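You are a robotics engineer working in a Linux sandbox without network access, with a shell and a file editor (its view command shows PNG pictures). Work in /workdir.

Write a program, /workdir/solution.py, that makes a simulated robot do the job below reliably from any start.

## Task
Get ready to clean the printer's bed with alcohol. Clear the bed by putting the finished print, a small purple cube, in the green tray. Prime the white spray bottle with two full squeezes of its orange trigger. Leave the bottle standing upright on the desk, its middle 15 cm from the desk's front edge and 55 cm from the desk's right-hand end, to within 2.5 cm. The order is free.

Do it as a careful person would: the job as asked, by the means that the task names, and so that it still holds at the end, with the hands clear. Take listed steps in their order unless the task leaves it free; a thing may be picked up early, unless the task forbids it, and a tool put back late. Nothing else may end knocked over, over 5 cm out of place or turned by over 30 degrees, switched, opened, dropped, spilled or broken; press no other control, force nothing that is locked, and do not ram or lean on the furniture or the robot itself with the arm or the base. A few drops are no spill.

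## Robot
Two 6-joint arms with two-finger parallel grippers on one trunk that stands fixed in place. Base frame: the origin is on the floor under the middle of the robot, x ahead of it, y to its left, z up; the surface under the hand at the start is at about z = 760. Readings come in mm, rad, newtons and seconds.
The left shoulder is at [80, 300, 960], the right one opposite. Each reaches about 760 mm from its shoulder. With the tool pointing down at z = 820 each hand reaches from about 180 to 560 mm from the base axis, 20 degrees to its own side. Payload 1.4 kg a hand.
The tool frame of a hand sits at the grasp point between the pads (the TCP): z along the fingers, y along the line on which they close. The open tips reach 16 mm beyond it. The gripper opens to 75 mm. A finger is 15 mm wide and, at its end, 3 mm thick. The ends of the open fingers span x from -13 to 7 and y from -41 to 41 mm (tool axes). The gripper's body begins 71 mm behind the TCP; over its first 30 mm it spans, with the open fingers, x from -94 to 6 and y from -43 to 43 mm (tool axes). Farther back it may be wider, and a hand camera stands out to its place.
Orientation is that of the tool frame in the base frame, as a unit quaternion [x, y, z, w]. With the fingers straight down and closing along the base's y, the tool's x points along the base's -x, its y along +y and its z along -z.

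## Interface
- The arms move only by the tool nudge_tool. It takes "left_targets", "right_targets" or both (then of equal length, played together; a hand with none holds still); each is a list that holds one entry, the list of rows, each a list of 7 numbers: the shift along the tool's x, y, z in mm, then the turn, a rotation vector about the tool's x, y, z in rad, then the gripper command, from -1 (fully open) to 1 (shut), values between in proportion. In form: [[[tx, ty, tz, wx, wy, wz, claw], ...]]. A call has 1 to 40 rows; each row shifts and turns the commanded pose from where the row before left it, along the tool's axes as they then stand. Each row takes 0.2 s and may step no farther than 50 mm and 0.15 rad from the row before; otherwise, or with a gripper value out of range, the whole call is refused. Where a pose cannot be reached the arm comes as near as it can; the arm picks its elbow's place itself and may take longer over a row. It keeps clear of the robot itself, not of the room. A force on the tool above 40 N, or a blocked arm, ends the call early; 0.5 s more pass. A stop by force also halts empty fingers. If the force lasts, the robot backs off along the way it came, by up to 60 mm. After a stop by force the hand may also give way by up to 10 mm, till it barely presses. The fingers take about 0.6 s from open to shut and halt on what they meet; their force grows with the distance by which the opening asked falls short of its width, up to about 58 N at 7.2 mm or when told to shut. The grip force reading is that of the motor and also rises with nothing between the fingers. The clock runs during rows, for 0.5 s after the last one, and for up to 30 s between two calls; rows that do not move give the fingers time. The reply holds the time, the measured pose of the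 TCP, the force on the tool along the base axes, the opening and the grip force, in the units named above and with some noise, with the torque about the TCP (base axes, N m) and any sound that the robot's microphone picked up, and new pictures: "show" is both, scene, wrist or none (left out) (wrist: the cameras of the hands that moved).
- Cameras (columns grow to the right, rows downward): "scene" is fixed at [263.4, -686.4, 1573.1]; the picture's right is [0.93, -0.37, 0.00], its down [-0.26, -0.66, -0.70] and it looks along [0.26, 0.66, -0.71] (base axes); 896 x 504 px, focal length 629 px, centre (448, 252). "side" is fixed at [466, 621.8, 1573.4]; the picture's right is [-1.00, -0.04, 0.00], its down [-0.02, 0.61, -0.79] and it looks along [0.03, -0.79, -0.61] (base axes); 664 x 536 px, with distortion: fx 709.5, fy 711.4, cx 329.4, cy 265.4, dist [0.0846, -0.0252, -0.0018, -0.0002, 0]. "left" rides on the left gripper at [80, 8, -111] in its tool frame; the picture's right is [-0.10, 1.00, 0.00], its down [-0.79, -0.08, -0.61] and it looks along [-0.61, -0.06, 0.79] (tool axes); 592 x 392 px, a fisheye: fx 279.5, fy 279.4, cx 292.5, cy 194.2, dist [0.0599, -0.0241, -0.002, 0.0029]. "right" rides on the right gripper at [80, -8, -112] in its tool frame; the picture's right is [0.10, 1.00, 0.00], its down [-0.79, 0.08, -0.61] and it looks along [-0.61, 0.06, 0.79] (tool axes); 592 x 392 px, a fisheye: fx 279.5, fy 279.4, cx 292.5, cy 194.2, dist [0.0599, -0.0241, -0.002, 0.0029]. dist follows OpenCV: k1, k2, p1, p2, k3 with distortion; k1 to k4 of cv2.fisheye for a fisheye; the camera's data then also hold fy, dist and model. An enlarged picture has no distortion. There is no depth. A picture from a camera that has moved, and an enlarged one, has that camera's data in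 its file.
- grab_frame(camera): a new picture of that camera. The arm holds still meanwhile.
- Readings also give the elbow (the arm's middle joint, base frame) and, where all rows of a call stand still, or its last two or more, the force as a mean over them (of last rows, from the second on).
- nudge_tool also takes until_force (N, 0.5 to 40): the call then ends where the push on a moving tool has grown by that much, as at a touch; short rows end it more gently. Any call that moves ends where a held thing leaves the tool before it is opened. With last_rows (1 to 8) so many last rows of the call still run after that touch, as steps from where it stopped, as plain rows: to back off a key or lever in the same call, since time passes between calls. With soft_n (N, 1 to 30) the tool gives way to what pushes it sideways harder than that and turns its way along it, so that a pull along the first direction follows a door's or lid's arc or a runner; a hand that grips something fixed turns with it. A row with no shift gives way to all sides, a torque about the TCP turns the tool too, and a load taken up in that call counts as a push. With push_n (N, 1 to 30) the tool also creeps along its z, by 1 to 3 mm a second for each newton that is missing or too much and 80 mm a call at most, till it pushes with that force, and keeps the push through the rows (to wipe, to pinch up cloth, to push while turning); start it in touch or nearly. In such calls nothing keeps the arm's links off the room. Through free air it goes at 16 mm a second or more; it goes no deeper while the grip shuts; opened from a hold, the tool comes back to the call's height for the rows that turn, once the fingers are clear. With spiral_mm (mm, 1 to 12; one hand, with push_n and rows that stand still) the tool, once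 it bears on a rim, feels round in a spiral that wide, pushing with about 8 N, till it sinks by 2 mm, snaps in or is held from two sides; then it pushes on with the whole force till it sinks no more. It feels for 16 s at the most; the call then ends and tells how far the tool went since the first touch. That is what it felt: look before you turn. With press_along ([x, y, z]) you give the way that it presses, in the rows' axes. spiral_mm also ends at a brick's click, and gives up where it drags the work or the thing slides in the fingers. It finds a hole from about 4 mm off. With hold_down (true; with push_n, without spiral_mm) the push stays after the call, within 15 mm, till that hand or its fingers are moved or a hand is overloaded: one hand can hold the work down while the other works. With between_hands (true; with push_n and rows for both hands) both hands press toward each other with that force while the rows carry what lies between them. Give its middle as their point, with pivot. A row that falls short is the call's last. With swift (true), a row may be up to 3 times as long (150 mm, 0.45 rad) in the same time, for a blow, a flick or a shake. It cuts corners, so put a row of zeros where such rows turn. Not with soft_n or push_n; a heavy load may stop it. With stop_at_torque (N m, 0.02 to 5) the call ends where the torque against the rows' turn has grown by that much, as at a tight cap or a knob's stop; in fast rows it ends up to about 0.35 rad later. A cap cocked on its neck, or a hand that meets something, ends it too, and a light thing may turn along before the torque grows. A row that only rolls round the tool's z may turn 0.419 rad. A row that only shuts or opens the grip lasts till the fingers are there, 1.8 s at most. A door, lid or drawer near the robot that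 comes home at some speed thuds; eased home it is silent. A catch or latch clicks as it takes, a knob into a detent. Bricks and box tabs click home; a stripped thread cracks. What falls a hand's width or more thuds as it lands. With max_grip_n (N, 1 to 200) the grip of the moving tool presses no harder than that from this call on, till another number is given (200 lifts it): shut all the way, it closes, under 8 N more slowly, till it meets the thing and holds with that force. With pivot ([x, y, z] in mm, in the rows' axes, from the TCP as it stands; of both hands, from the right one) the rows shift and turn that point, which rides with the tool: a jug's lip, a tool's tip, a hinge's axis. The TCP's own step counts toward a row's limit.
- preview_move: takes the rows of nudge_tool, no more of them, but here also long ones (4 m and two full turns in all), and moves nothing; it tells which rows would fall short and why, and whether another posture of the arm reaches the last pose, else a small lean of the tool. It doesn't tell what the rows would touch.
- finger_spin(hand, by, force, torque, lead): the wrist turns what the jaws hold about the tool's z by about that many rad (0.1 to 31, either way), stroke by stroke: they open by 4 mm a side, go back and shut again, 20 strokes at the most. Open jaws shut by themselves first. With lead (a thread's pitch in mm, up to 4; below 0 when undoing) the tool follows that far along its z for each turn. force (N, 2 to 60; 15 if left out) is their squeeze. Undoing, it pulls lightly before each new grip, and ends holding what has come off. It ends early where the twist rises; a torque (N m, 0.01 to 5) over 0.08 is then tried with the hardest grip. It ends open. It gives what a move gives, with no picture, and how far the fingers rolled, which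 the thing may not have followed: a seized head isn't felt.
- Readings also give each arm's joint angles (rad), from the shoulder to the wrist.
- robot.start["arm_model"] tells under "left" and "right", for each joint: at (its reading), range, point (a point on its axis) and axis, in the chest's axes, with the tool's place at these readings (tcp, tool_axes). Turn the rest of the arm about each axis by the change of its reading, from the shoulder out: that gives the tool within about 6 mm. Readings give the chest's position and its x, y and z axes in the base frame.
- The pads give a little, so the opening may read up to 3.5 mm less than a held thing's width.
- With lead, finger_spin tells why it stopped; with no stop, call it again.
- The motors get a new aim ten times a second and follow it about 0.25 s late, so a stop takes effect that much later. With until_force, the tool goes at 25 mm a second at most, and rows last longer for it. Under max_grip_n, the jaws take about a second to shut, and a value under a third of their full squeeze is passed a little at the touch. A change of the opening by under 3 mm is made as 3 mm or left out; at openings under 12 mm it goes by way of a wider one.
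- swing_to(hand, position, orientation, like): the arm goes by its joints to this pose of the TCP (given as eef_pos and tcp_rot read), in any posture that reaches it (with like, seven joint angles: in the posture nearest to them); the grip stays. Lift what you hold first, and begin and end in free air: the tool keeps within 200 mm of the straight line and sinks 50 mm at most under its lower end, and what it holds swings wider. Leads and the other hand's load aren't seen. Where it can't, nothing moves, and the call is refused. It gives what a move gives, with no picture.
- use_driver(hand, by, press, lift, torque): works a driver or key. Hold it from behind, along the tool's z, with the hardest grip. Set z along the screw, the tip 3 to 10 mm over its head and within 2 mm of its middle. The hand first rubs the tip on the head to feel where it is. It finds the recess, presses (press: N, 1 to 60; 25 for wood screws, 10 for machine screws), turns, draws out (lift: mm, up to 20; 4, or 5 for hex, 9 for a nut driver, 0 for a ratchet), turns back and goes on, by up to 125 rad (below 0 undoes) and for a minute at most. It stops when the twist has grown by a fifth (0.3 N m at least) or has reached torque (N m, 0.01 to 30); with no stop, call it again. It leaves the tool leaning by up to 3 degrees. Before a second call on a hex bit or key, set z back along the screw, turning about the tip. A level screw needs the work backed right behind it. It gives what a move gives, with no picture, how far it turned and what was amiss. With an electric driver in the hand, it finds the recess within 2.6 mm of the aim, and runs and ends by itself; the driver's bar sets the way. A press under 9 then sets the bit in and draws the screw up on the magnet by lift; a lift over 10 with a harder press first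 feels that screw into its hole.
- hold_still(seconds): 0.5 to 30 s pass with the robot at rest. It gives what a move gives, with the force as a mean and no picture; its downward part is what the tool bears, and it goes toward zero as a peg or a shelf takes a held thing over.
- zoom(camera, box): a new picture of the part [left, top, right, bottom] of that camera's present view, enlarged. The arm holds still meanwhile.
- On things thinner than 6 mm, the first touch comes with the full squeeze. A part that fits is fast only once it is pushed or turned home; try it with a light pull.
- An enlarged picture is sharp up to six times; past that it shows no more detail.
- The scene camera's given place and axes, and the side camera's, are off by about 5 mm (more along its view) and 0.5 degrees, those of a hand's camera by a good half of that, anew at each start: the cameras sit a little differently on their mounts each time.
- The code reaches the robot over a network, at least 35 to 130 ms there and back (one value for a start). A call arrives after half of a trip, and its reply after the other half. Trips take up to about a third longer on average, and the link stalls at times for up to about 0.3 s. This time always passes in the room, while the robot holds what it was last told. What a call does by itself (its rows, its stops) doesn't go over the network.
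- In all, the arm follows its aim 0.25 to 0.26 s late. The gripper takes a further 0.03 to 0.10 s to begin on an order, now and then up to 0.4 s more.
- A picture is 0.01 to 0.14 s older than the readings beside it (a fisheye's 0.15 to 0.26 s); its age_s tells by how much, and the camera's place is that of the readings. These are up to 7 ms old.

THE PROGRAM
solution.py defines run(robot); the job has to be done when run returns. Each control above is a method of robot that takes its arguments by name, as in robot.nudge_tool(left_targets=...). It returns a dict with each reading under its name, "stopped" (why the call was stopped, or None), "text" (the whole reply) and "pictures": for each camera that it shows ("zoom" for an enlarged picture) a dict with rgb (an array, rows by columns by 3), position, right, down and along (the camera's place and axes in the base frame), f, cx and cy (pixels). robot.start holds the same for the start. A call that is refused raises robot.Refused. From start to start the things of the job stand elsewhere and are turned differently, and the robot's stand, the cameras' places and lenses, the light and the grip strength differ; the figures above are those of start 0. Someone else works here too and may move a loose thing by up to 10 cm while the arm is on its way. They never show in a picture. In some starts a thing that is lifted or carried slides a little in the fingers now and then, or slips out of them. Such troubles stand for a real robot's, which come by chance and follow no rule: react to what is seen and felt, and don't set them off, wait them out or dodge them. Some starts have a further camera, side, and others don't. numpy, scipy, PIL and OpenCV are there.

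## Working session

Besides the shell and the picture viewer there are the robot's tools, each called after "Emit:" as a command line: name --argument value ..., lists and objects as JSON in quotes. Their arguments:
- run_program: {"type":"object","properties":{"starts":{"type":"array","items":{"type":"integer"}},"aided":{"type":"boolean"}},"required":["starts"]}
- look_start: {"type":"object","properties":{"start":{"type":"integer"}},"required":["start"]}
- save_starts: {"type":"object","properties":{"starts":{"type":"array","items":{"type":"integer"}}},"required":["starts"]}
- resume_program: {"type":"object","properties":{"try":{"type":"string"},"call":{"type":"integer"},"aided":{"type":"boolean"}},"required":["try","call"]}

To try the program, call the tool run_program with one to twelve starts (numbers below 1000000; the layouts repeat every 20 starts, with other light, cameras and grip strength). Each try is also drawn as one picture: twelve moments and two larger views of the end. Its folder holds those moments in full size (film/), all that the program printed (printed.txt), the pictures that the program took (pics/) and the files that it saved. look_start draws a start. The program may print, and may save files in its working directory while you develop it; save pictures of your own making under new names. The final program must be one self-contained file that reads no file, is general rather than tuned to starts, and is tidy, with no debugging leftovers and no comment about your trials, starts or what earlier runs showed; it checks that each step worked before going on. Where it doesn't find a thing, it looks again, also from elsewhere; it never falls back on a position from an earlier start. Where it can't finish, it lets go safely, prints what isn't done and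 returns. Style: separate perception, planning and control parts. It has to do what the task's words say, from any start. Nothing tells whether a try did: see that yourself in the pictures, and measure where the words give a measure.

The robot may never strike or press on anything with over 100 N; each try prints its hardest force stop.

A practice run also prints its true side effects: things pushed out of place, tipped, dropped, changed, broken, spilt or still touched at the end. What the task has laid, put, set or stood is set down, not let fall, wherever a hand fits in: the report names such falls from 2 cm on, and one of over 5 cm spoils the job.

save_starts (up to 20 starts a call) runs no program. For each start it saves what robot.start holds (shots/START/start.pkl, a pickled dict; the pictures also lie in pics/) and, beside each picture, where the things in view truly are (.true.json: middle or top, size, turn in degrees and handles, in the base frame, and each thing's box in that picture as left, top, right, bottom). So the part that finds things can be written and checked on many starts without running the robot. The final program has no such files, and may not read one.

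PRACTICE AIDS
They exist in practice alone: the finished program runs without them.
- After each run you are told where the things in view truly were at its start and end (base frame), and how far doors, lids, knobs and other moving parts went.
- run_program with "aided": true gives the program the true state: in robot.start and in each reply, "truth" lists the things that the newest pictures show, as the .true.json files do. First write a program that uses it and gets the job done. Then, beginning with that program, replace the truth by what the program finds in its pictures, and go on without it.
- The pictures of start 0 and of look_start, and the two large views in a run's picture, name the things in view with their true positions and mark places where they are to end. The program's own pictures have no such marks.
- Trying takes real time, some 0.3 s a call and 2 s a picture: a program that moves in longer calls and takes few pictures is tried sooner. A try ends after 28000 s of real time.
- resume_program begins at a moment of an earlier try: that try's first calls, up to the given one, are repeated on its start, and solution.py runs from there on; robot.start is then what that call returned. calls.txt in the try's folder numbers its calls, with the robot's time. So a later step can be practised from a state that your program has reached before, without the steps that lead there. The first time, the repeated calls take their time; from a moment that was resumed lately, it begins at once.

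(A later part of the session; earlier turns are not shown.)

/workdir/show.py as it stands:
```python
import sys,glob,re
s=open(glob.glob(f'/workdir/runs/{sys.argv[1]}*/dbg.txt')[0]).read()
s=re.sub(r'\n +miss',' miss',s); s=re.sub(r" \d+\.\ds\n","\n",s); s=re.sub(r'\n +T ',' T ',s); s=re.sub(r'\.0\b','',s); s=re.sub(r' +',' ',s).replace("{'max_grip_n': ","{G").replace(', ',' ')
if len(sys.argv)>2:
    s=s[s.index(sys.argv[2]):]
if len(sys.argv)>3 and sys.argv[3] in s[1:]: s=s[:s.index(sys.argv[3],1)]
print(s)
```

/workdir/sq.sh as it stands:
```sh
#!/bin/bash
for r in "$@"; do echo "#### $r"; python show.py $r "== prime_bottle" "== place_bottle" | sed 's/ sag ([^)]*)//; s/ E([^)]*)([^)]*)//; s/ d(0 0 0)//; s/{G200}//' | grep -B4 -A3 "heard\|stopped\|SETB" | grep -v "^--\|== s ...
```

```bash
cd /workdir && python show.py 017_start17 "== carry_bottle" "== clear_bed" | sed 's/ sag ([^)]*)//' | cut -c1-200 | grep -v "again\|find_\|plan_" | head -50; for r in 14 15; do python show.py 017_start$r "== pick_cube" "== prime" | sed 's/ sag ([^)]*)//' | cut -c1-170 | grep -v "find_tray\|zoom tray\|plan_path\|inspect_"; done
```

```text
== carry_bottle
 70 117.9 l n2 d(0 0 0) -> (323.4 268.6 1068.6) y6 p51 F(1 0 -1) w49 g0 {G200} 
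 71 120.9 l n12 d(111 -182 -61) -> (466 119 1004) y-17 p48 F(2 0 1) w49 g0 miss (-2 1.3 -5.5) 
 72 121.7 l n1 d(0 0 0) -> (466.4 118.8 1004.2) y-17 p48 F(-2 1 -1) w49 g0 
 74 126.9 l n10 d(107 -76 -58) -> (527.4 31.3 905) y-3 p5 F(-3 3 2) w49 g0.1 miss (-1.7 -1.4 1) 
 76 129.3 l n4 d(32 10 -2) -> (560.6 39.7 908.4) y-2 p4 F(-5 3 2) w49 g0 miss (1.8 0.8 2.7) 
 78 131.5 l n3 d(26 1 -4) -> (586 40.6 904) y-3 p5 F(-7 3 3) w49 g0.1 miss (-0.9 0.2 -1.2) 
 80 133.9 l n4 d(26 -1 1) -> (611.1 37.5 904.7) y-3 p5 F(-5 2 2) w49 g0.1 miss (-1 -1.6 -0.3) 
 81 135.7 l n3 d(0 0 0) -> (611.6 38.1 904.8) y-3 p5 F(-3 3 1) w30.8 g39.2 {G40} T bottle [616 31 872] 89 tilt 0
 82 136.7 l n2 d(7 -3 51) -> (612.2 38.8 907.7) y-3 p5 F(0 -0 -6) w30.8 g39.4 T bottle [616 32 873] 89 tilt 1 miss (0.6 0.7 -7.1) L2.5
 83 137.7 l n2 d(3 -0 8) -> (611.9 39.5 907.9) y-3 p6 F(2 -1 -5) w30.8 g39.3 T bottle [615 32 873] 89 tilt 1 miss (0.5 1.3 -6.9) L3.2
 84 138.7 l n2 d(1 -4 11) -> (611 38.1 908.9) y-3 p6 F(4 -2 -9) w30.8 g39.9 T bottle [615 33 873] 89 tilt 1 miss (-0.4 -0.1 -5.9) L3.9
 85 139.7 l n2 d(2 -1 7) -> (611 38.1 908.9) y-3 p6 F(-1 1 -8) w30.8 g39.5 T bottle [615 33 873] 89 tilt 2 miss (-0.4 -0.1 -5.9) L4.6
 86 140.7 l n2 d(2 -1 8) -> (611.2 37.8 911.3) y-3 p6 F(1 -0 -7) w30.8 g39.1 T bottle [615 33 875] 89 tilt 1 miss (-0.3 -0.4 -3.5) L5.3
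 87 142.2 l n2 d(2 -1 7) -> (609.7 39.7 906) y-3 p7 F(-0 -0 -1) w30.8 g39.2 stopped in row 2 (left hand): the arm was blocked; the commanded pose is now the measured one T bottle [613 34 873] 89 tilt 
 88 swing [609.7000000000708 39.69999999995528 905.9999999999884] [609.4 39.6 905.6]
 89 144 l n2 d(-1 3 -9) -> (609.1 42.6 904.8) y-3 p6 F(0 -1 4) w30.6 g38.7 T bottle [612 35 873] 89 tilt 1 miss (-0.5 3.1 0.1) 
 90 145 l n2 d(2 -4 6) -> (608.3 40.4 904.9) y-3 p6 F(-4 2 3) w30.6 g38.7 miss (-1.3 0.9 0.1) 
 91 146 l n2 d(0 0 0) -> (608.8 41 905.1) y-3 p6 F(-4 3 2) w30.6 g38.9 miss (-0.8 1.5 0.3) 
 92 147 l n2 d(-0 -0 -0) -> (608.6 40.5 905.1) y-3 p6 F(-5 4 2) w30.6 g39.2 miss (-1 1 0.3) 
 93 148 l n2 d(0 0 0) -> (608.6 40.5 905.1) y-3 p6 F(-5 3 2) w30.6 g38.9 miss (-1 1 0.3) 
 94 149.8 l n4 d(0 0 0) -> (609.8 39.9 905.3) y-3 p6 F(-2 2 2) w48.6 g0.1 {G200} T bottle [610 35 872] 89 tilt 0
 95 151.8 l n7 d(-63 6 10) -> (547.7 45 903.1) y-2 p6 F(4 -2 -1) w48.6 g0.1 miss (-0.4 0.7 -1.6) 
!! SETBACK carry_bottle the left arm was stopped in row 2 (left hand): the arm was blocked; the commanded pose is now the measured one
!! SETBACK place_bottle the left arm was stopped in row 2 (left hand): the arm was blocked; the commanded pose is now the measured one
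== place_bottle
== overview
 96 156.4 l n19 d(-149 216 232) -> (321.5 267.1 1063.2) y7 p50 F(-1 -2 -5) w48.6 g0 miss (-0.2 -1.6 3.5) 
 97 157.4 r n2 d(0 0 0) -> (341.2 -225 1017.3) y4 p71 F(0 -0 0) w13.6 g0.2 {G200} 
 [98] fit tray(478 -193 760) y30 m0.99 err(2 2 -0) y0 | desk(382 -557 760) y0 m0.86 err(2 3 0) y0 E(2.1 0.4 -5)(0 2 2)
 [98] fit tray(477 -189 760) y30 m0.98 err(1 6 -0) y0 | desk(381 -549 760) y-0 m0.84 err(1 11 0) y-0 | bottle(617 53 760) y270 m0.86 err(7 8 0) y1 E(2.7 0.5 -4.8)(0 2 1)
 GOAL miss seen (85.5 47.8) true (80.1 50)
== carry_bottle
 99 164.3 l n2 d(0 0 0) -> (321.5 267.2 1064.4) y7 p50 F(-1 -1 -3) w48.6 g0.1 {G200} 
 100 167.4 l n12 d(107 -175 -63) -> (459 124.3 1000.1) y-17 p48 F(-1 0 1) w48.6 g0.1 miss (-0.2 3.9 -7.3) 
 101 168.3 l n1 d(0 0 0) -> (459.4 123.8 1000.7) y-18 p48 F(-3 2 -1) w48.6 g0 
 103 173.7 l n10 d(108 -76 -53) -> (524.7 37 907.8) y-2 p5 F(-4 4 3) w48.6 g0 miss (0.7 -1 2.4) 
 105 175.9 l n3 d(28 6 -6) -> (552.7 42.1 905.6) y-2 p5 F(-3 3 3) w48.6 g0.1 miss (-0.8 1.1 0) 
 107 178.1 l n3 d(28 1 -1) -> (580.9 42.4 904.5) y-2 p5 F(-6 3 3) w48.6 g0.1 miss (-0.2 -0.4 -0.5) 
 109 180.5 l n4 d(25 -0 -0) -> (605.8 40.4 904.9) y-2 p5 F(-6 4 2) w48.6 g0.1 miss (-0.3 -1.3 0) 
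 110 182.3 l n3 d(0 0 0) -> (606.7 41.6 905) y-2 p5 F(-4 2 1) w31 g40 {G40} 
 111 183.3 l n2 d(8 -3 50) -> (606.7 42.5 907.6) y-2 p6 F(-3 2 -5) w31 g39.4 T bottle [609 35 873] 89 tilt 1 miss (0.1 0.9 -7.4) L2.5
 112 184.5 l n2 d(2 -0 8) -> (607.1 42.6 908.2) y-2 p6 F(2 -1 -7) w31 g39.5 miss (0.5 0.9 -6.8) L3.2
 113 185.5 l n2 d(2 -4 11) -> (606.7 42.1 908.2) y-2 p6 F(1 -1 -5) w31 g39.3 T bottle [609 36 873] 89 tilt 1 miss (0.1 0.4 -6.8) L3.9
 114 186.5 l n2 d(2 -1 7) -> (606.8 42.2 909) y-2 p6 F(-2 1 -8) w31 g39.1 T bottle [610 36 873] 89 tilt 1 miss (0.2 0.5 -6) L4.6
 115 187.5 l n2 d(2 -1 8) -> (607.5 42.2 911.1) y-2 p6 F(-2 0 -7) w31 g39.4 T bottle [610 35 875] 89 tilt 1 miss (0.9 0.5 -3.9) L5.3
 116 188.5 l n2 d(-2 1 1) -> (607.9 41.6 913.4) y-2 p5 F(4 -2 -8) w31 g39.4 T bottle [611 35 877] 89 tilt 0 miss (1.3 -0 -1.6) L6
 117 189.5 l n2 d(-1 0 6) -> (607.6 41.7 925.6) y-2 p5 F(2 -1 -10) w31 g39.4 T bottle [612 36 889] 89 tilt 0 miss (1 0 3.7) L6
 118 190.5 l n2 d(-18 -10 -2) -> (590.9 32 922.8) y-2 p5 F(5 -2 -11) w31 g39.7 T bottle [595 27 886] 89 tilt 0 miss (1.4 -0.2 0.9) L6
 119 191.4 l n2 d(-19 -9 -2) -> (571 22.5 918.2) y-2 p6 F(3 -2 -7) w31 g39.5 T bottle [575 17 882] 89 tilt 1 miss (-1.4 -0.2 -3.7) L6
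== pick_cube
 [12] plan_cube_grasp (0 0 10) y-19 p18
 13 29.9 r n10 d(111 4 12) -> (690.1 -95.6 964.2) y-20 p19 F(-9 -4 -0) w75 g0.1 T cube [679 -158 918] 60 tilt 0 miss (-3.2 0 1.3) 
 [14] find_cube cube(687 -155 908) y59 m0.86 err(8 3 0) y-1 E(-2.1 -0.3 1.5)(-0 4 6)
 [15] zoom cube(686 -154 908) y60 m0.89 err(7 4 -0) y0 E(-2.3 -0.1 1.6)(0 3 5)
!! SETBACK pick_cube the cube has moved as the hand came near
!! SETBACK clear_bed the cube has moved as the hand came near
== clear_bed
 16 32.2 r n2 d(0 0 0) -> (690.1 -95.5 964.3) y-20 p19 F(-6 -4 -0) w75 g0.1 {G200} 
 17 36 r n16 d(-155 -182 144) -> (431.8 -219.8 996.7) y9 p77 F(4 2 1) w75 g0.1 miss (2.9 -0.6 -1.8) 
 [19] shows_cube_in False
== search
 [20] find_cube cube(686 -157 908) y63 m0.99 err(7 1 -0) y3 E(-0.5 -2.2 3.7)(4 2 3)
 21 40.8 r n8 d(132 48 14) -> (560.7 -176.5 993.7) y11 p58 F(-11 -3 -6) w75 g0 miss (-0.5 0.2 0.9) 
 [22] find_cube cube(688 -152 908) y60 m0.99 err(9 6 0) y0 E(-1.6 -2.5 3.6)(4 3 6)
 [22] fit cube(674 -158 908) y75 m0.70 err(-5 -0 -0) y15 | bed(759 -160 908) y0 m0.69 err(-2 -11 0) y0 E(-2 -1.5 2.8)(5 3 -1)
 [23] zoom cube(689 -154 908) y61 m1.00 err(10 4 -0) y1 E(-1.7 -2.6 2.8)(5 3 6)
== pick_cube
 [23] plan_cube_grasp (0 0 10) y-23 p30
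 24 45 r n9 d(106 -8 -2) -> (662.4 -146.7 965.7) y-24 p32 F(-12 -6 -3) w75 g0.1 miss (-0.1 1.4 1) 
 [26] zoom cube(687 -154 908) y60 m0.93 err(8 4 -0) y-0 E(-2 -0.6 1.8)(2 4 5)
 [26] again cube(687 -154 908) y60 m0.93 err(8 4 -0) y-0 E(-2 -0.6 1.8)(2 4 5) 
 27 47.3 r n3 d(5 -9 -27) -> (668.2 -152.5 944.4) y-25 p31 F(-0 -1 1) w75 g0 miss (-1.1 -1 -0.1) 
 [29] zoom cube(695 -158 908) y55 m0.89 err(16 -0 0) y-5 E(-2.1 -1.1 1.6)(1 6 7)
 [29] again cube(695 -158 908) y55 m0.89 err(16 -0 0) y-5 E(-2.1 -1.1 1.6)(1 6 7) 
 30 50.1 r n5 d(22 -7 -21) -> (687.3 -161.9 917.5) y-25 p32 F(-6 -2 2) w75 g0 miss (-0.4 -0.4 -1) 
 31 54.1 r n3 d(0 0 0) -> (690.1 -160.9 920.2) y-25 p31 F(-8 -3 -0) w19.3 g21 {G25} T cube [680 -157 918] 70 tilt 0
 32 55.6 r n5 d(-21 9 61) -> (668.8 -153.3 959.2) y-25 p32 F(-3 -2 -4) w19.3 g20.5 T cube [660 -152 956] 70 tilt 2 miss (0.2 -0 -7.5) 
 33 56.4 r n1 d(0 0 0) -> (668.8 -153.3 959.4) y-25 p32 F(0 -0 -2) w19.3 g20.2 
== put_cube
 [33] plan_cube_drop (66 -27 17) y-3 p40
 34 63.5 r n14 d(-104 -19 -133) -> (575.5 -141.7 833.1) y-5 p42 F(0 1 2) w19.3 g20.1 T cube [565 -140 833] 90 tilt 10 miss (-2 -0.8 5.8) 
 35 64.2 r n1 d(0 0 0) -> (575.4 -141.8 833.2) y-5 p42 F(0 1 1) w19.3 g20.5 
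 [36] again tray(559 -187 760) y69 m0.91 err(7 1 -0) y-0 E(-2.2 -1 2.4)(3 3 6) 
 37 66.4 r n3 d(15 3 -16) -> (586.8 -139.3 811.8) y-5 p41 F(-5 -2 2) w19.3 g20.5 T cube [577 -138 812] 90 tilt 10 miss (1 -1.1 -0.7) 
 [38] again tray(558 -187 760) y69 m0.76 err(6 1 0) y-0 E(-2.1 -0.9 2.4)(4 3 6) 
== set_cube_down
 39 68.5 r n3 d(6 3 -21) -> (593.1 -138 790.9) y-5 p41 F(-5 -1 1) w19.3 g20.7 T cube [583 -137 791] 90 tilt 10 miss (-0.5 0.1 -0.6) 
 40 69.7 r n3 d(5 -2 -11) -> (598.6 -139.1 780.5) y-5 p41 F(-4 -2 3) w19.3 g20.4 T cube [589 -138 781] 90 tilt 9 miss (0.4 -0.7 0.9) 
 41 70.9 r n2 d(0 0 0) -> (599.9 -138.3 780.9) y-5 p41 F(-4 -1 2) w32.3 g0 {G200} T cube [588 -138 774] 91 tilt 0
 42 72.5 r n5 d(-22 3 53) -> (581 -136 825.1) y-5 p41 F(8 3 -3) w32.3 g0 miss (0.9 1.4 -2.3) 
== clear_bed
 43 73.7 r n2 d(0 0 0) -> (580.4 -135.9 825.1) y-5 p41 F(3 0 -2) w75 g0 {G200} 
 44 78.5 r n17 d(-51 -82 201) -> (435 -215.4 999.9) y9 p76 F(3 2 1) w75 g0.1 miss (1.4 0 4.1) 
 [46] shows_cube_in True
 47 82.5 r n8 d(-88 82 11) -> (338 -143.5 1014.3) y-3 p74 F(0 -2 -1) w75 g0.1 miss (-2.2 -0.8 -2.4) 

== pick_cube
 [12] plan_cube_grasp (0 0 10) y16 p25
 13 28.9 r n7 d(111 14 12) -> (721.1 -168.3 960.3) y15 p29 F(6 1 2) w75.2 g0 T cube [714 -225 918] -71 tilt 0 miss (1 -0.1 6.8) 
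 14 29.6 r n1 d(0 0 0) -> (722 -168.2 960.6) y15 p29 F(-2 1 0) w75.2 g0 
 [15] find_cube cube(733 -223 908) y19 m0.99 err(19 2 0) y-0 E(0.8 -4.2 0.2)(6 4 16)
 [16] zoom cube(731 -223 908) y18 m0.99 err(17 2 -0) y-1 E(0.8 -4.1 0.2)(6 4 16)
!! SETBACK pick_cube the cube has moved as the hand came near
!! SETBACK clear_bed the cube has moved as the hand came near
== clear_bed
 17 31.8 r n2 d(0 0 0) -> (722 -168.3 960.5) y15 p29 F(-2 -1 1) w75.2 g0 {G200} 
 18 35.1 r n13 d(-181 -42 126) -> (502.1 -229.2 983.6) y9 p75 F(7 1 2) w75.2 g0 miss (-0.7 0.2 -1.6) 
 [20] shows_cube_in False
== search
 [21] find_cube cube(735 -225 908) y10 m0.95 err(21 0 -0) y-9 E(1.5 -4.9 0.5)(13 3 6)
 22 39.4 r n6 d(93 -10 3) -> (592.4 -236.5 981.8) y6 p55 F(1 0 3) w75.2 g0.1 miss (-1.1 0.3 -0.5) 
 [23] find_cube cube(733 -226 908) y15 m0.99 err(19 -1 -0) y-4 E(1.3 -4.7 -0.8)(11 3 12)
 [23] fit cube(718 -227 908) y11 m0.86 err(4 -2 -0) y-8 | bed(816 -207 908) y-0 m0.81 err(5 -8 0) y-0 E(0.7 -4.1 0.3)(12 3 6)
 [24] zoom cube(732 -225 908) y19 m1.00 err(18 0 -0) y-0 E(0.8 -4.9 0.2)(12 3 11)
== pick_cube
 [24] plan_cube_grasp (0 0 10) y14 p32
 25 43.3 r n7 d(107 12 -1) -> (699.1 -234.5 955.7) y14 p37 F(6 1 2) w75.2 g0.1 miss (1.4 -0.9 -0.4) 
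 [27] zoom cube(732 -223 908) y18 m0.99 err(18 2 0) y-1 E(0.4 -4.6 0.3)(9 3 15)
 [27] again cube(732 -223 908) y18 m0.99 err(18 2 0) y-1 E(0.4 -4.6 0.3)(9 3 15) 
 28 45.5 r n3 d(7 7 -21) -> (704.9 -230.2 935.2) y14 p38 F(-4 -1 1) w75.2 g0.1 miss (-1.6 -0.5 0.2) 
 [30] zoom cube(732 -220 908) y19 m0.98 err(18 5 -0) y0 E(0.3 -4.4 0.3)(9 3 14)
 [30] again cube(732 -220 908) y19 m0.98 err(18 5 -0) y0 E(0.3 -4.4 0.3)(9 3 14) 
 31 48 r n4 d(12 6 -24) -> (718.3 -225 910.9) y14 p37 F(8 0 1) w75.2 g0 miss (1.8 -0.9 -0.2) 
 32 51.6 r n3 d(0 0 0) -> (718.6 -224.6 910.5) y14 p37 F(-3 -2 1) w19.6 g21.7 {G25} T cube [715 -226 918] -76 tilt 1
 33 53.2 r n5 d(-24 -8 56) -> (693.2 -228.8 952.2) y14 p38 F(-4 0 -3) w19.6 g22.3 T cube [690 -227 959] -76 tilt 2 miss (-3.7 0.2 -7.8) 
 34 53.9 r n1 d(0 0 0) -> (693.2 -229 952.5) y14 p38 F(2 0 -2) w19.6 g22.1 
== put_cube
 [34] plan_cube_drop (54 -15 17) y54 p40
 35 60.6 r n13 d(-58 -80 -129) -> (608 -269.3 830.7) y54 p42 F(-9 2 -0) w19.2 g22.5 T cube [606 -268 833] -36 tilt 8 miss (5 -0.5 4.9) 
 36 61.4 r n1 d(0 0 0) -> (608 -269.3 830.9) y54 p42 F(-6 1 0) w19.2 g21.8 T cube [606 -269 833] -36 tilt 8
 [37] again tray(660 -199 760) y250 m0.73 err(14 3 -0) y0 E(-0.2 -4.5 0.3)(10 0 10) 
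 38 64 r n3 d(-3 12 -26) -> (607.1 -259.4 809.5) y54 p42 F(0 -0 2) w19.2 g21.9 T cube [605 -261 812] -36 tilt 8 miss (-0.3 0.2 0.4) 
 [39] again tray(660 -197 760) y251 m0.74 err(14 5 0) y1 E(-0.1 -4.6 0.3)(10 0 9) 
== set_cube_down
 40 66.2 r n3 d(9 8 -18) -> (611.5 -252 788.1) y54 p43 F(-11 1 2) w19.2 g22 T cube [610 -253 791] -36 tilt 8 miss (0 -1 0.4) 
 41 67.4 r n3 d(3 5 -13) -> (615.7 -246.5 778.5) y54 p43 F(-5 -0 2) w19.2 g21.9 T cube [613 -248 781] -36 tilt 8 miss (1.6 0.9 3.2) 
 42 68.6 r n2 d(0 0 0) -> (616.9 -246.4 779.1) y54 p43 F(-1 0 2) w32.4 g0.1 {G200} T cube [614 -249 774] -41 tilt 0
 43 70.2 r n5 d(-13 -17 57) -> (602.2 -261.9 819.7) y53 p43 F(3 -0 -2) w32.4 g0.1 T cube [612 -249 774] -39 tilt 0 miss (-1.4 0.1 -4.7) 
== clear_bed
 44 71.3 r n2 d(0 0 0) -> (601.4 -262.2 822) y54 p43 F(3 0 -2) w75.2 g0 {G200} 
 45 75 r n12 d(-28 92 154) -> (503.6 -224.6 986) y9 p75 F(-10 -2 -5) w75.2 g0.1 miss (0.4 0.1 1.1) 
 [47] shows_cube_in True
 48 78.9 r n8 d(-121 41 41) -> (383.3 -192.5 1021.6) y0 p76 F(4 1 2) w75.2 g0 miss (2.1 0.7 1.8) 
```

```bash
cd /workdir && wc -l src/*.py && cat src/e_job.py
```

```text
  266 src/a_head.py
  486 src/b_percep.py
  335 src/c_plan.py
  169 src/d_control.py
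  305 src/e_job.py
 1561 total
# =============================================================================
# The job
# =============================================================================

CUBE_GRIP, BOTTLE_GRIP, NARROW_OPENING = 25.0, 40.0, 14.0
# The fingers just touch the trigger, and press it home with their full force but can't reach the collar.
TOUCH_OPENING, PRESS_OPENING = 63.0, 45.0
NEAR_GOAL = GOAL_TOLERANCE / 2
PATIENCE = 8


class Job:
    """The right hand moves the cube and surveys the desk; the left hand works the bottle.

    A step returns True once it has seen that its part is done, and is run again until then.
    """

    def __init__(self, robot):
        self.robot, self.world = robot, World()
        self.left, self.right = Arm(robot, "left"), Arm(robot, "right")
        self.fixed_cameras = [name for name in ("scene", "side") if name in robot.start["pictures"]]
        self.cube_grasp, self.cube_home, self.squeezes = None, None, 0

    def attempt(self, step):
        patience = PATIENCE
        while patience > 0:
            try:
                if step():
                    return True
                patience -= 1
            except (Setback, self.robot.Refused) as setback:
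                print(f"Setback: {setback}.")
                patience -= getattr(setback, "cost", 1)
                for arm in self.left, self.right:
                    arm.belief = Belief(arm.belief.offsets)
        return False

    # ---- getting about and looking ----

    def travel(self, arm, pose):
        if distance(arm.pose, pose) > 12:
            arm.move(*plan_path(self.world, arm, pose))

    def raise_hands(self):
        for arm in self.left, self.right:
            rest = rest_pose(self.world, arm)
            arm.move(arm.pose.moved(min(100, rest.place[2] - arm.pose.place[2]) * UP), rest)
        return True

    def rest(self):
        for arm in self.left, self.right:
            self.travel(arm, rest_pose(self.world, arm))
        return True

    def see(self, arm, finder):
        """Look through the hand's camera; a find also tells how the hand truly lies."""
        view = arm.look()
        thing = finder(view)
        if thing:
            arm.belief = view.belief
        return view, thing

    def magnify(self, arm, view, thing):
        """Measure a thing more finely in an enlarged part of the last view."""
        view = arm.zoom(view, thing.to_world(np.vstack([part.corners for part in thing.shape.parts])))
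        thing = refit(view, thing) or thing
        arm.belief = view.belief
        return view, thing

    def see_again(self, arm, thing, name, finder=None, limit=15.0):
        """Another look at a thing that was just measured; it must still be in its place.

        With a finder, the hand has come a good way since, and the thing may show farther off.
        """
        view, seen = self.see(arm, lambda view: track(view, thing, finder) if finder else refit(view, thing))
        if seen and seen.shape is CUBE:
            _, seen = self.magnify(arm, view, seen)
        if seen:
            self.world.note(**{name: seen})
        if not seen or change(thing, seen) > limit:
            raise Setback(f"the {name} has moved as the hand came near")
        return getattr(self.world, name)

    def fixed_views(self):
        for name in self.fixed_cameras:
            yield View(self.robot.grab_frame(camera=name)["pictures"][name])

    def search(self, arm, finder, name):
        """Find a thing roughly: from here, from the fixed cameras, then from all over the desk."""
        def finds():
            yield seek(arm.look(), finder)
            yield from map(finder, self.fixed_views())
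            for spot in search_spots(arm):
                self.travel(arm, plan_vantage(self.world, arm, spot, 420, 55 * DEG))
                yield seek(arm.look(), finder)

        for thing in filter(None, finds()):
            return thing
        raise Missing(f"the {name} was not found")

    def inspect(self, arm, rough, finder, name):
        """Measure a thing from near by; where it doesn't show, search for it and look from elsewhere."""
        for steeper, least in (0, 0.7), (15 * DEG, 0.6), (-10 * DEG, 0.5):
            rough = rough or self.search(arm, finder, name)
            target, span, slope = best_view(rough)
            self.travel(arm, plan_vantage(self.world, arm, target, span, slope + steeper))
            view = arm.look()
            rough = seek(view, finder)
            if rough and rough.match > least:
                arm.belief = view.belief
                return view, rough
        raise Setback(f"the {name} was not where it had been seen")

    def overview(self):
        """Measure the desk's corner, the tray and the bottle in one picture; gives those that it shows."""
        arm = self.right
        self.rest()
        arm.set_opening(NARROW_OPENING)
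        for shift in (0, 0, 0), (-20, -50, -20), (50, 30, -20):
            self.travel(arm, rest_pose(self.world, arm).moved(shift))
            _, found = self.see(arm, lambda view: survey(view, self.world.bottle))
            self.world.note(**found)
            if "desk" in found:
                return found
        raise Setback("the desk's corner and the tray were not found")

    def get_bearings(self):
        self.overview()
        if not self.world.bottle:
            self.world.bottle = next(filter(None, map(find_bottle, self.fixed_views())), None)
        return True

    # ---- the cube ----

    def holds_cube(self):
        return self.right.claw > 0.9 and 0.6 * CUBE_SIZE < self.right.opening < 1.5 * CUBE_SIZE

    def inspect_tray(self):
        """Measure the tray from above; gives an enlarged view of it."""
        view, tray = self.magnify(self.right, *self.inspect(self.right, self.world.tray, find_tray, "tray"))
        self.world.note(tray=tray)
        return view

    def inspect_cube(self):
        view, cube = self.inspect(self.right, None, find_cube, "cube")
        if cube.level == BED_Z:
            cube, self.world.bed = fit(view, [cube, find_bed(view, cube)], 12.0)
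            self.right.belief = view.belief
        return self.magnify(self.right, view, cube)[1]

    def pick_cube(self, rough):
        arm = self.right
        self.cube_grasp = grasp = plan_cube_grasp(self.world, arm, rough)
        self.travel(arm, hovering(grasp.pose(rough)))
        cube = self.see_again(arm, rough, "cube", find_cube, 20.0)
        sag = arm.sag
        try:
            arm.move(hovering(grasp.pose(cube), CUBE_HOVER / 2), speed=80.0)
            cube = self.see_again(arm, cube, "cube")
            arm.move(grasp.pose(cube), speed=50.0)
            arm.settle(grasp.pose(cube), 5.0)
            if arm.miss(grasp.pose(cube)) > 9:
                raise Setback("the hand does not get down to the cube")
            arm.grip(CUBE_GRIP)
            if not self.holds_cube():
                arm.set_opening(FULL_OPENING)
                raise Setback("the cube was missed")
            self.cube_home = arm.pose
        finally:
            arm.move(hovering(grasp.pose(cube)), speed=80.0, sag=sag)

    def set_cube_down(self, pose):
        arm, sag = self.right, self.right.sag
        try:
            arm.move(hovering(pose, 12), speed=60.0)
            arm.move(pose, speed=40.0)
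            arm.settle(pose, 8.0)
            arm.set_opening(RELEASE_OPENING)
        finally:
            arm.move(hovering(pose), speed=80.0, sag=sag)

    def put_cube(self):
        arm, world = self.right, self.world
        drop, rough = plan_cube_drop(world, arm, self.cube_grasp), world.tray
        self.travel(arm, hovering(drop.pose(rough)))
        if not self.holds_cube():
            raise Setback("the cube has slipped from the fingers")
        self.see_again(arm, rough, "tray", find_tray, 28.0)
        arm.move(hovering(drop.pose(world.tray), 0.7 * CUBE_HOVER), speed=60.0)
        self.see_again(arm, world.tray, "tray")
        self.set_cube_down(drop.pose(world.tray))

    def clear_bed(self):
        if self.holds_cube():
            self.inspect_tray()
        else:
            self.right.set_opening(FULL_OPENING)
            view = self.inspect_tray()
            if shows_cube_in(view, self.world.tray):
                return True
            self.world.tray_room = map_tray(view, self.world.tray)
            self.pick_cube(self.inspect_cube())
        self.put_cube()
        return False

    def free_hand(self):
        """Put the cube back where it was taken from, if it is still held."""
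        if self.holds_cube():
            self.travel(self.right, hovering(self.cube_home))
            self.set_cube_down(self.cube_home)
        return True

    # ---- the bottle ----

    @contextmanager
    def round_neck(self, hold, places=()):
        """Bring the left hand's open fingers round the bottle's neck, and take them away again."""
        arm, world = self.left, self.world
        arm.set_opening(hold.opening)
        world.bottle = rough = self.inspect(arm, world.bottle, find_bottle, "bottle")[1]
        grasp = plan_neck_grasp(world, arm, hold, [rough.place, *places])
        first, *others = stand_offs(arm, grasp.pose(rough))
        self.travel(arm, backed_off(grasp.pose(rough), first))
        self.see_again(arm, rough, "bottle", find_bottle, 40.0)
        sag = arm.sag
        try:
            for back in others:
                arm.move(backed_off(grasp.pose(world.bottle), back), speed=80.0)
                self.see_again(arm, world.bottle, "bottle")
            arm.settle(backed_off(grasp.pose(world.bottle), others[-1]), 4.5)
            arm.move(grasp.pose(world.bottle), speed=50.0)
            arm.settle(grasp.pose(world.bottle), 4.0)
            yield grasp
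        finally:
            arm.set_opening(hold.opening, steps=3)
            arm.move(backed_off(arm.pose, BOTTLE_STAND_OFFS[1] + 10), speed=60.0, sag=sag)

    def squeeze(self):
        """Pull the trigger once and let it spring back. It clicks at the end of a full stroke."""
        arm = self.left
        replies = [arm.set_opening(TOUCH_OPENING), arm.set_opening(PRESS_OPENING, steps=3)]
        full = any("click" in str(reply.get("heard")) for reply in replies)
        self.squeezes += full
        arm.set_opening(TOUCH_OPENING, steps=3)
        arm.set_opening(FULL_OPENING)
        if not full:
            raise Setback("the trigger did not go all the way")

    def prime_bottle(self):
        if self.squeezes < SQUEEZES:
            with self.round_neck(SQUEEZE) as grasp:
                while self.squeezes < SQUEEZES:
                    self.see_again(self.left, self.world.bottle, "bottle")
                    self.left.settle(grasp.pose(self.world.bottle), 3.5)
                    self.squeeze()
        return True

    def carry_bottle(self, surveyed):
        """Carry the bottle to the goal. The way is best known from the picture that showed both."""
        arm, world = self.left, self.world
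        with self.round_neck(CARRY, [world.goal]):
            bottle = world.bottle
            unmoved = surveyed and np.linalg.norm(surveyed.place - bottle.place) < 35
            shift = world.way_to_goal(surveyed if unmoved else bottle)
            lift = carry_height(world, bottle.place + shift) * UP
            sag = arm.sag
            arm.grip(BOTTLE_GRIP)
            start, width = arm.pose, arm.opening
            if abs(width - 2 * COLLAR_RADIUS) > 9:
                raise Setback("the bottle was missed")
            try:
                arm.take_weight(sag)
                for pose in hops(arm.pose, start.moved(lift), start.moved(lift + shift), start.moved(8 * UP + shift)):
                    arm.hop(pose)
                    if abs(arm.opening - width) > 7 or arm.pose.place[2] > pose.place[2] + 15:
                        raise Setback("the bottle has slipped in the fingers")
            finally:
                shift = (arm.pose.place - start.place) * [1, 1, 0]
                world.bottle = replace(bottle, place=bottle.place + shift)
                arm.give_weight(start.moved(shift), sag)

    def place_bottle(self):
        bottle = self.overview().get("bottle")
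        if bottle and np.linalg.norm(self.world.way_to_goal(bottle)) < NEAR_GOAL:
            return True
        self.carry_bottle(bottle)
        return False


def run(robot):
    job = Job(robot)
    job.attempt(job.raise_hands)
    job.attempt(job.get_bearings)
    cleared = job.attempt(job.clear_bed)
    job.attempt(job.free_hand)
    job.attempt(job.rest)
    primed = job.attempt(job.prime_bottle)
    placed = job.attempt(job.place_bottle)
    cleared = cleared and job.attempt(job.clear_bed)
    job.attempt(job.free_hand)
    job.attempt(job.rest)
    parts = {"the cube is not in the tray": cleared, "the bottle is not primed": primed,
             "the bottle does not stand in its place": placed}
    undone = [part for part, done in parts.items() if not done]
    print(f"Not done: {'; '.join(undone)}." if undone else "The job is done.")
```

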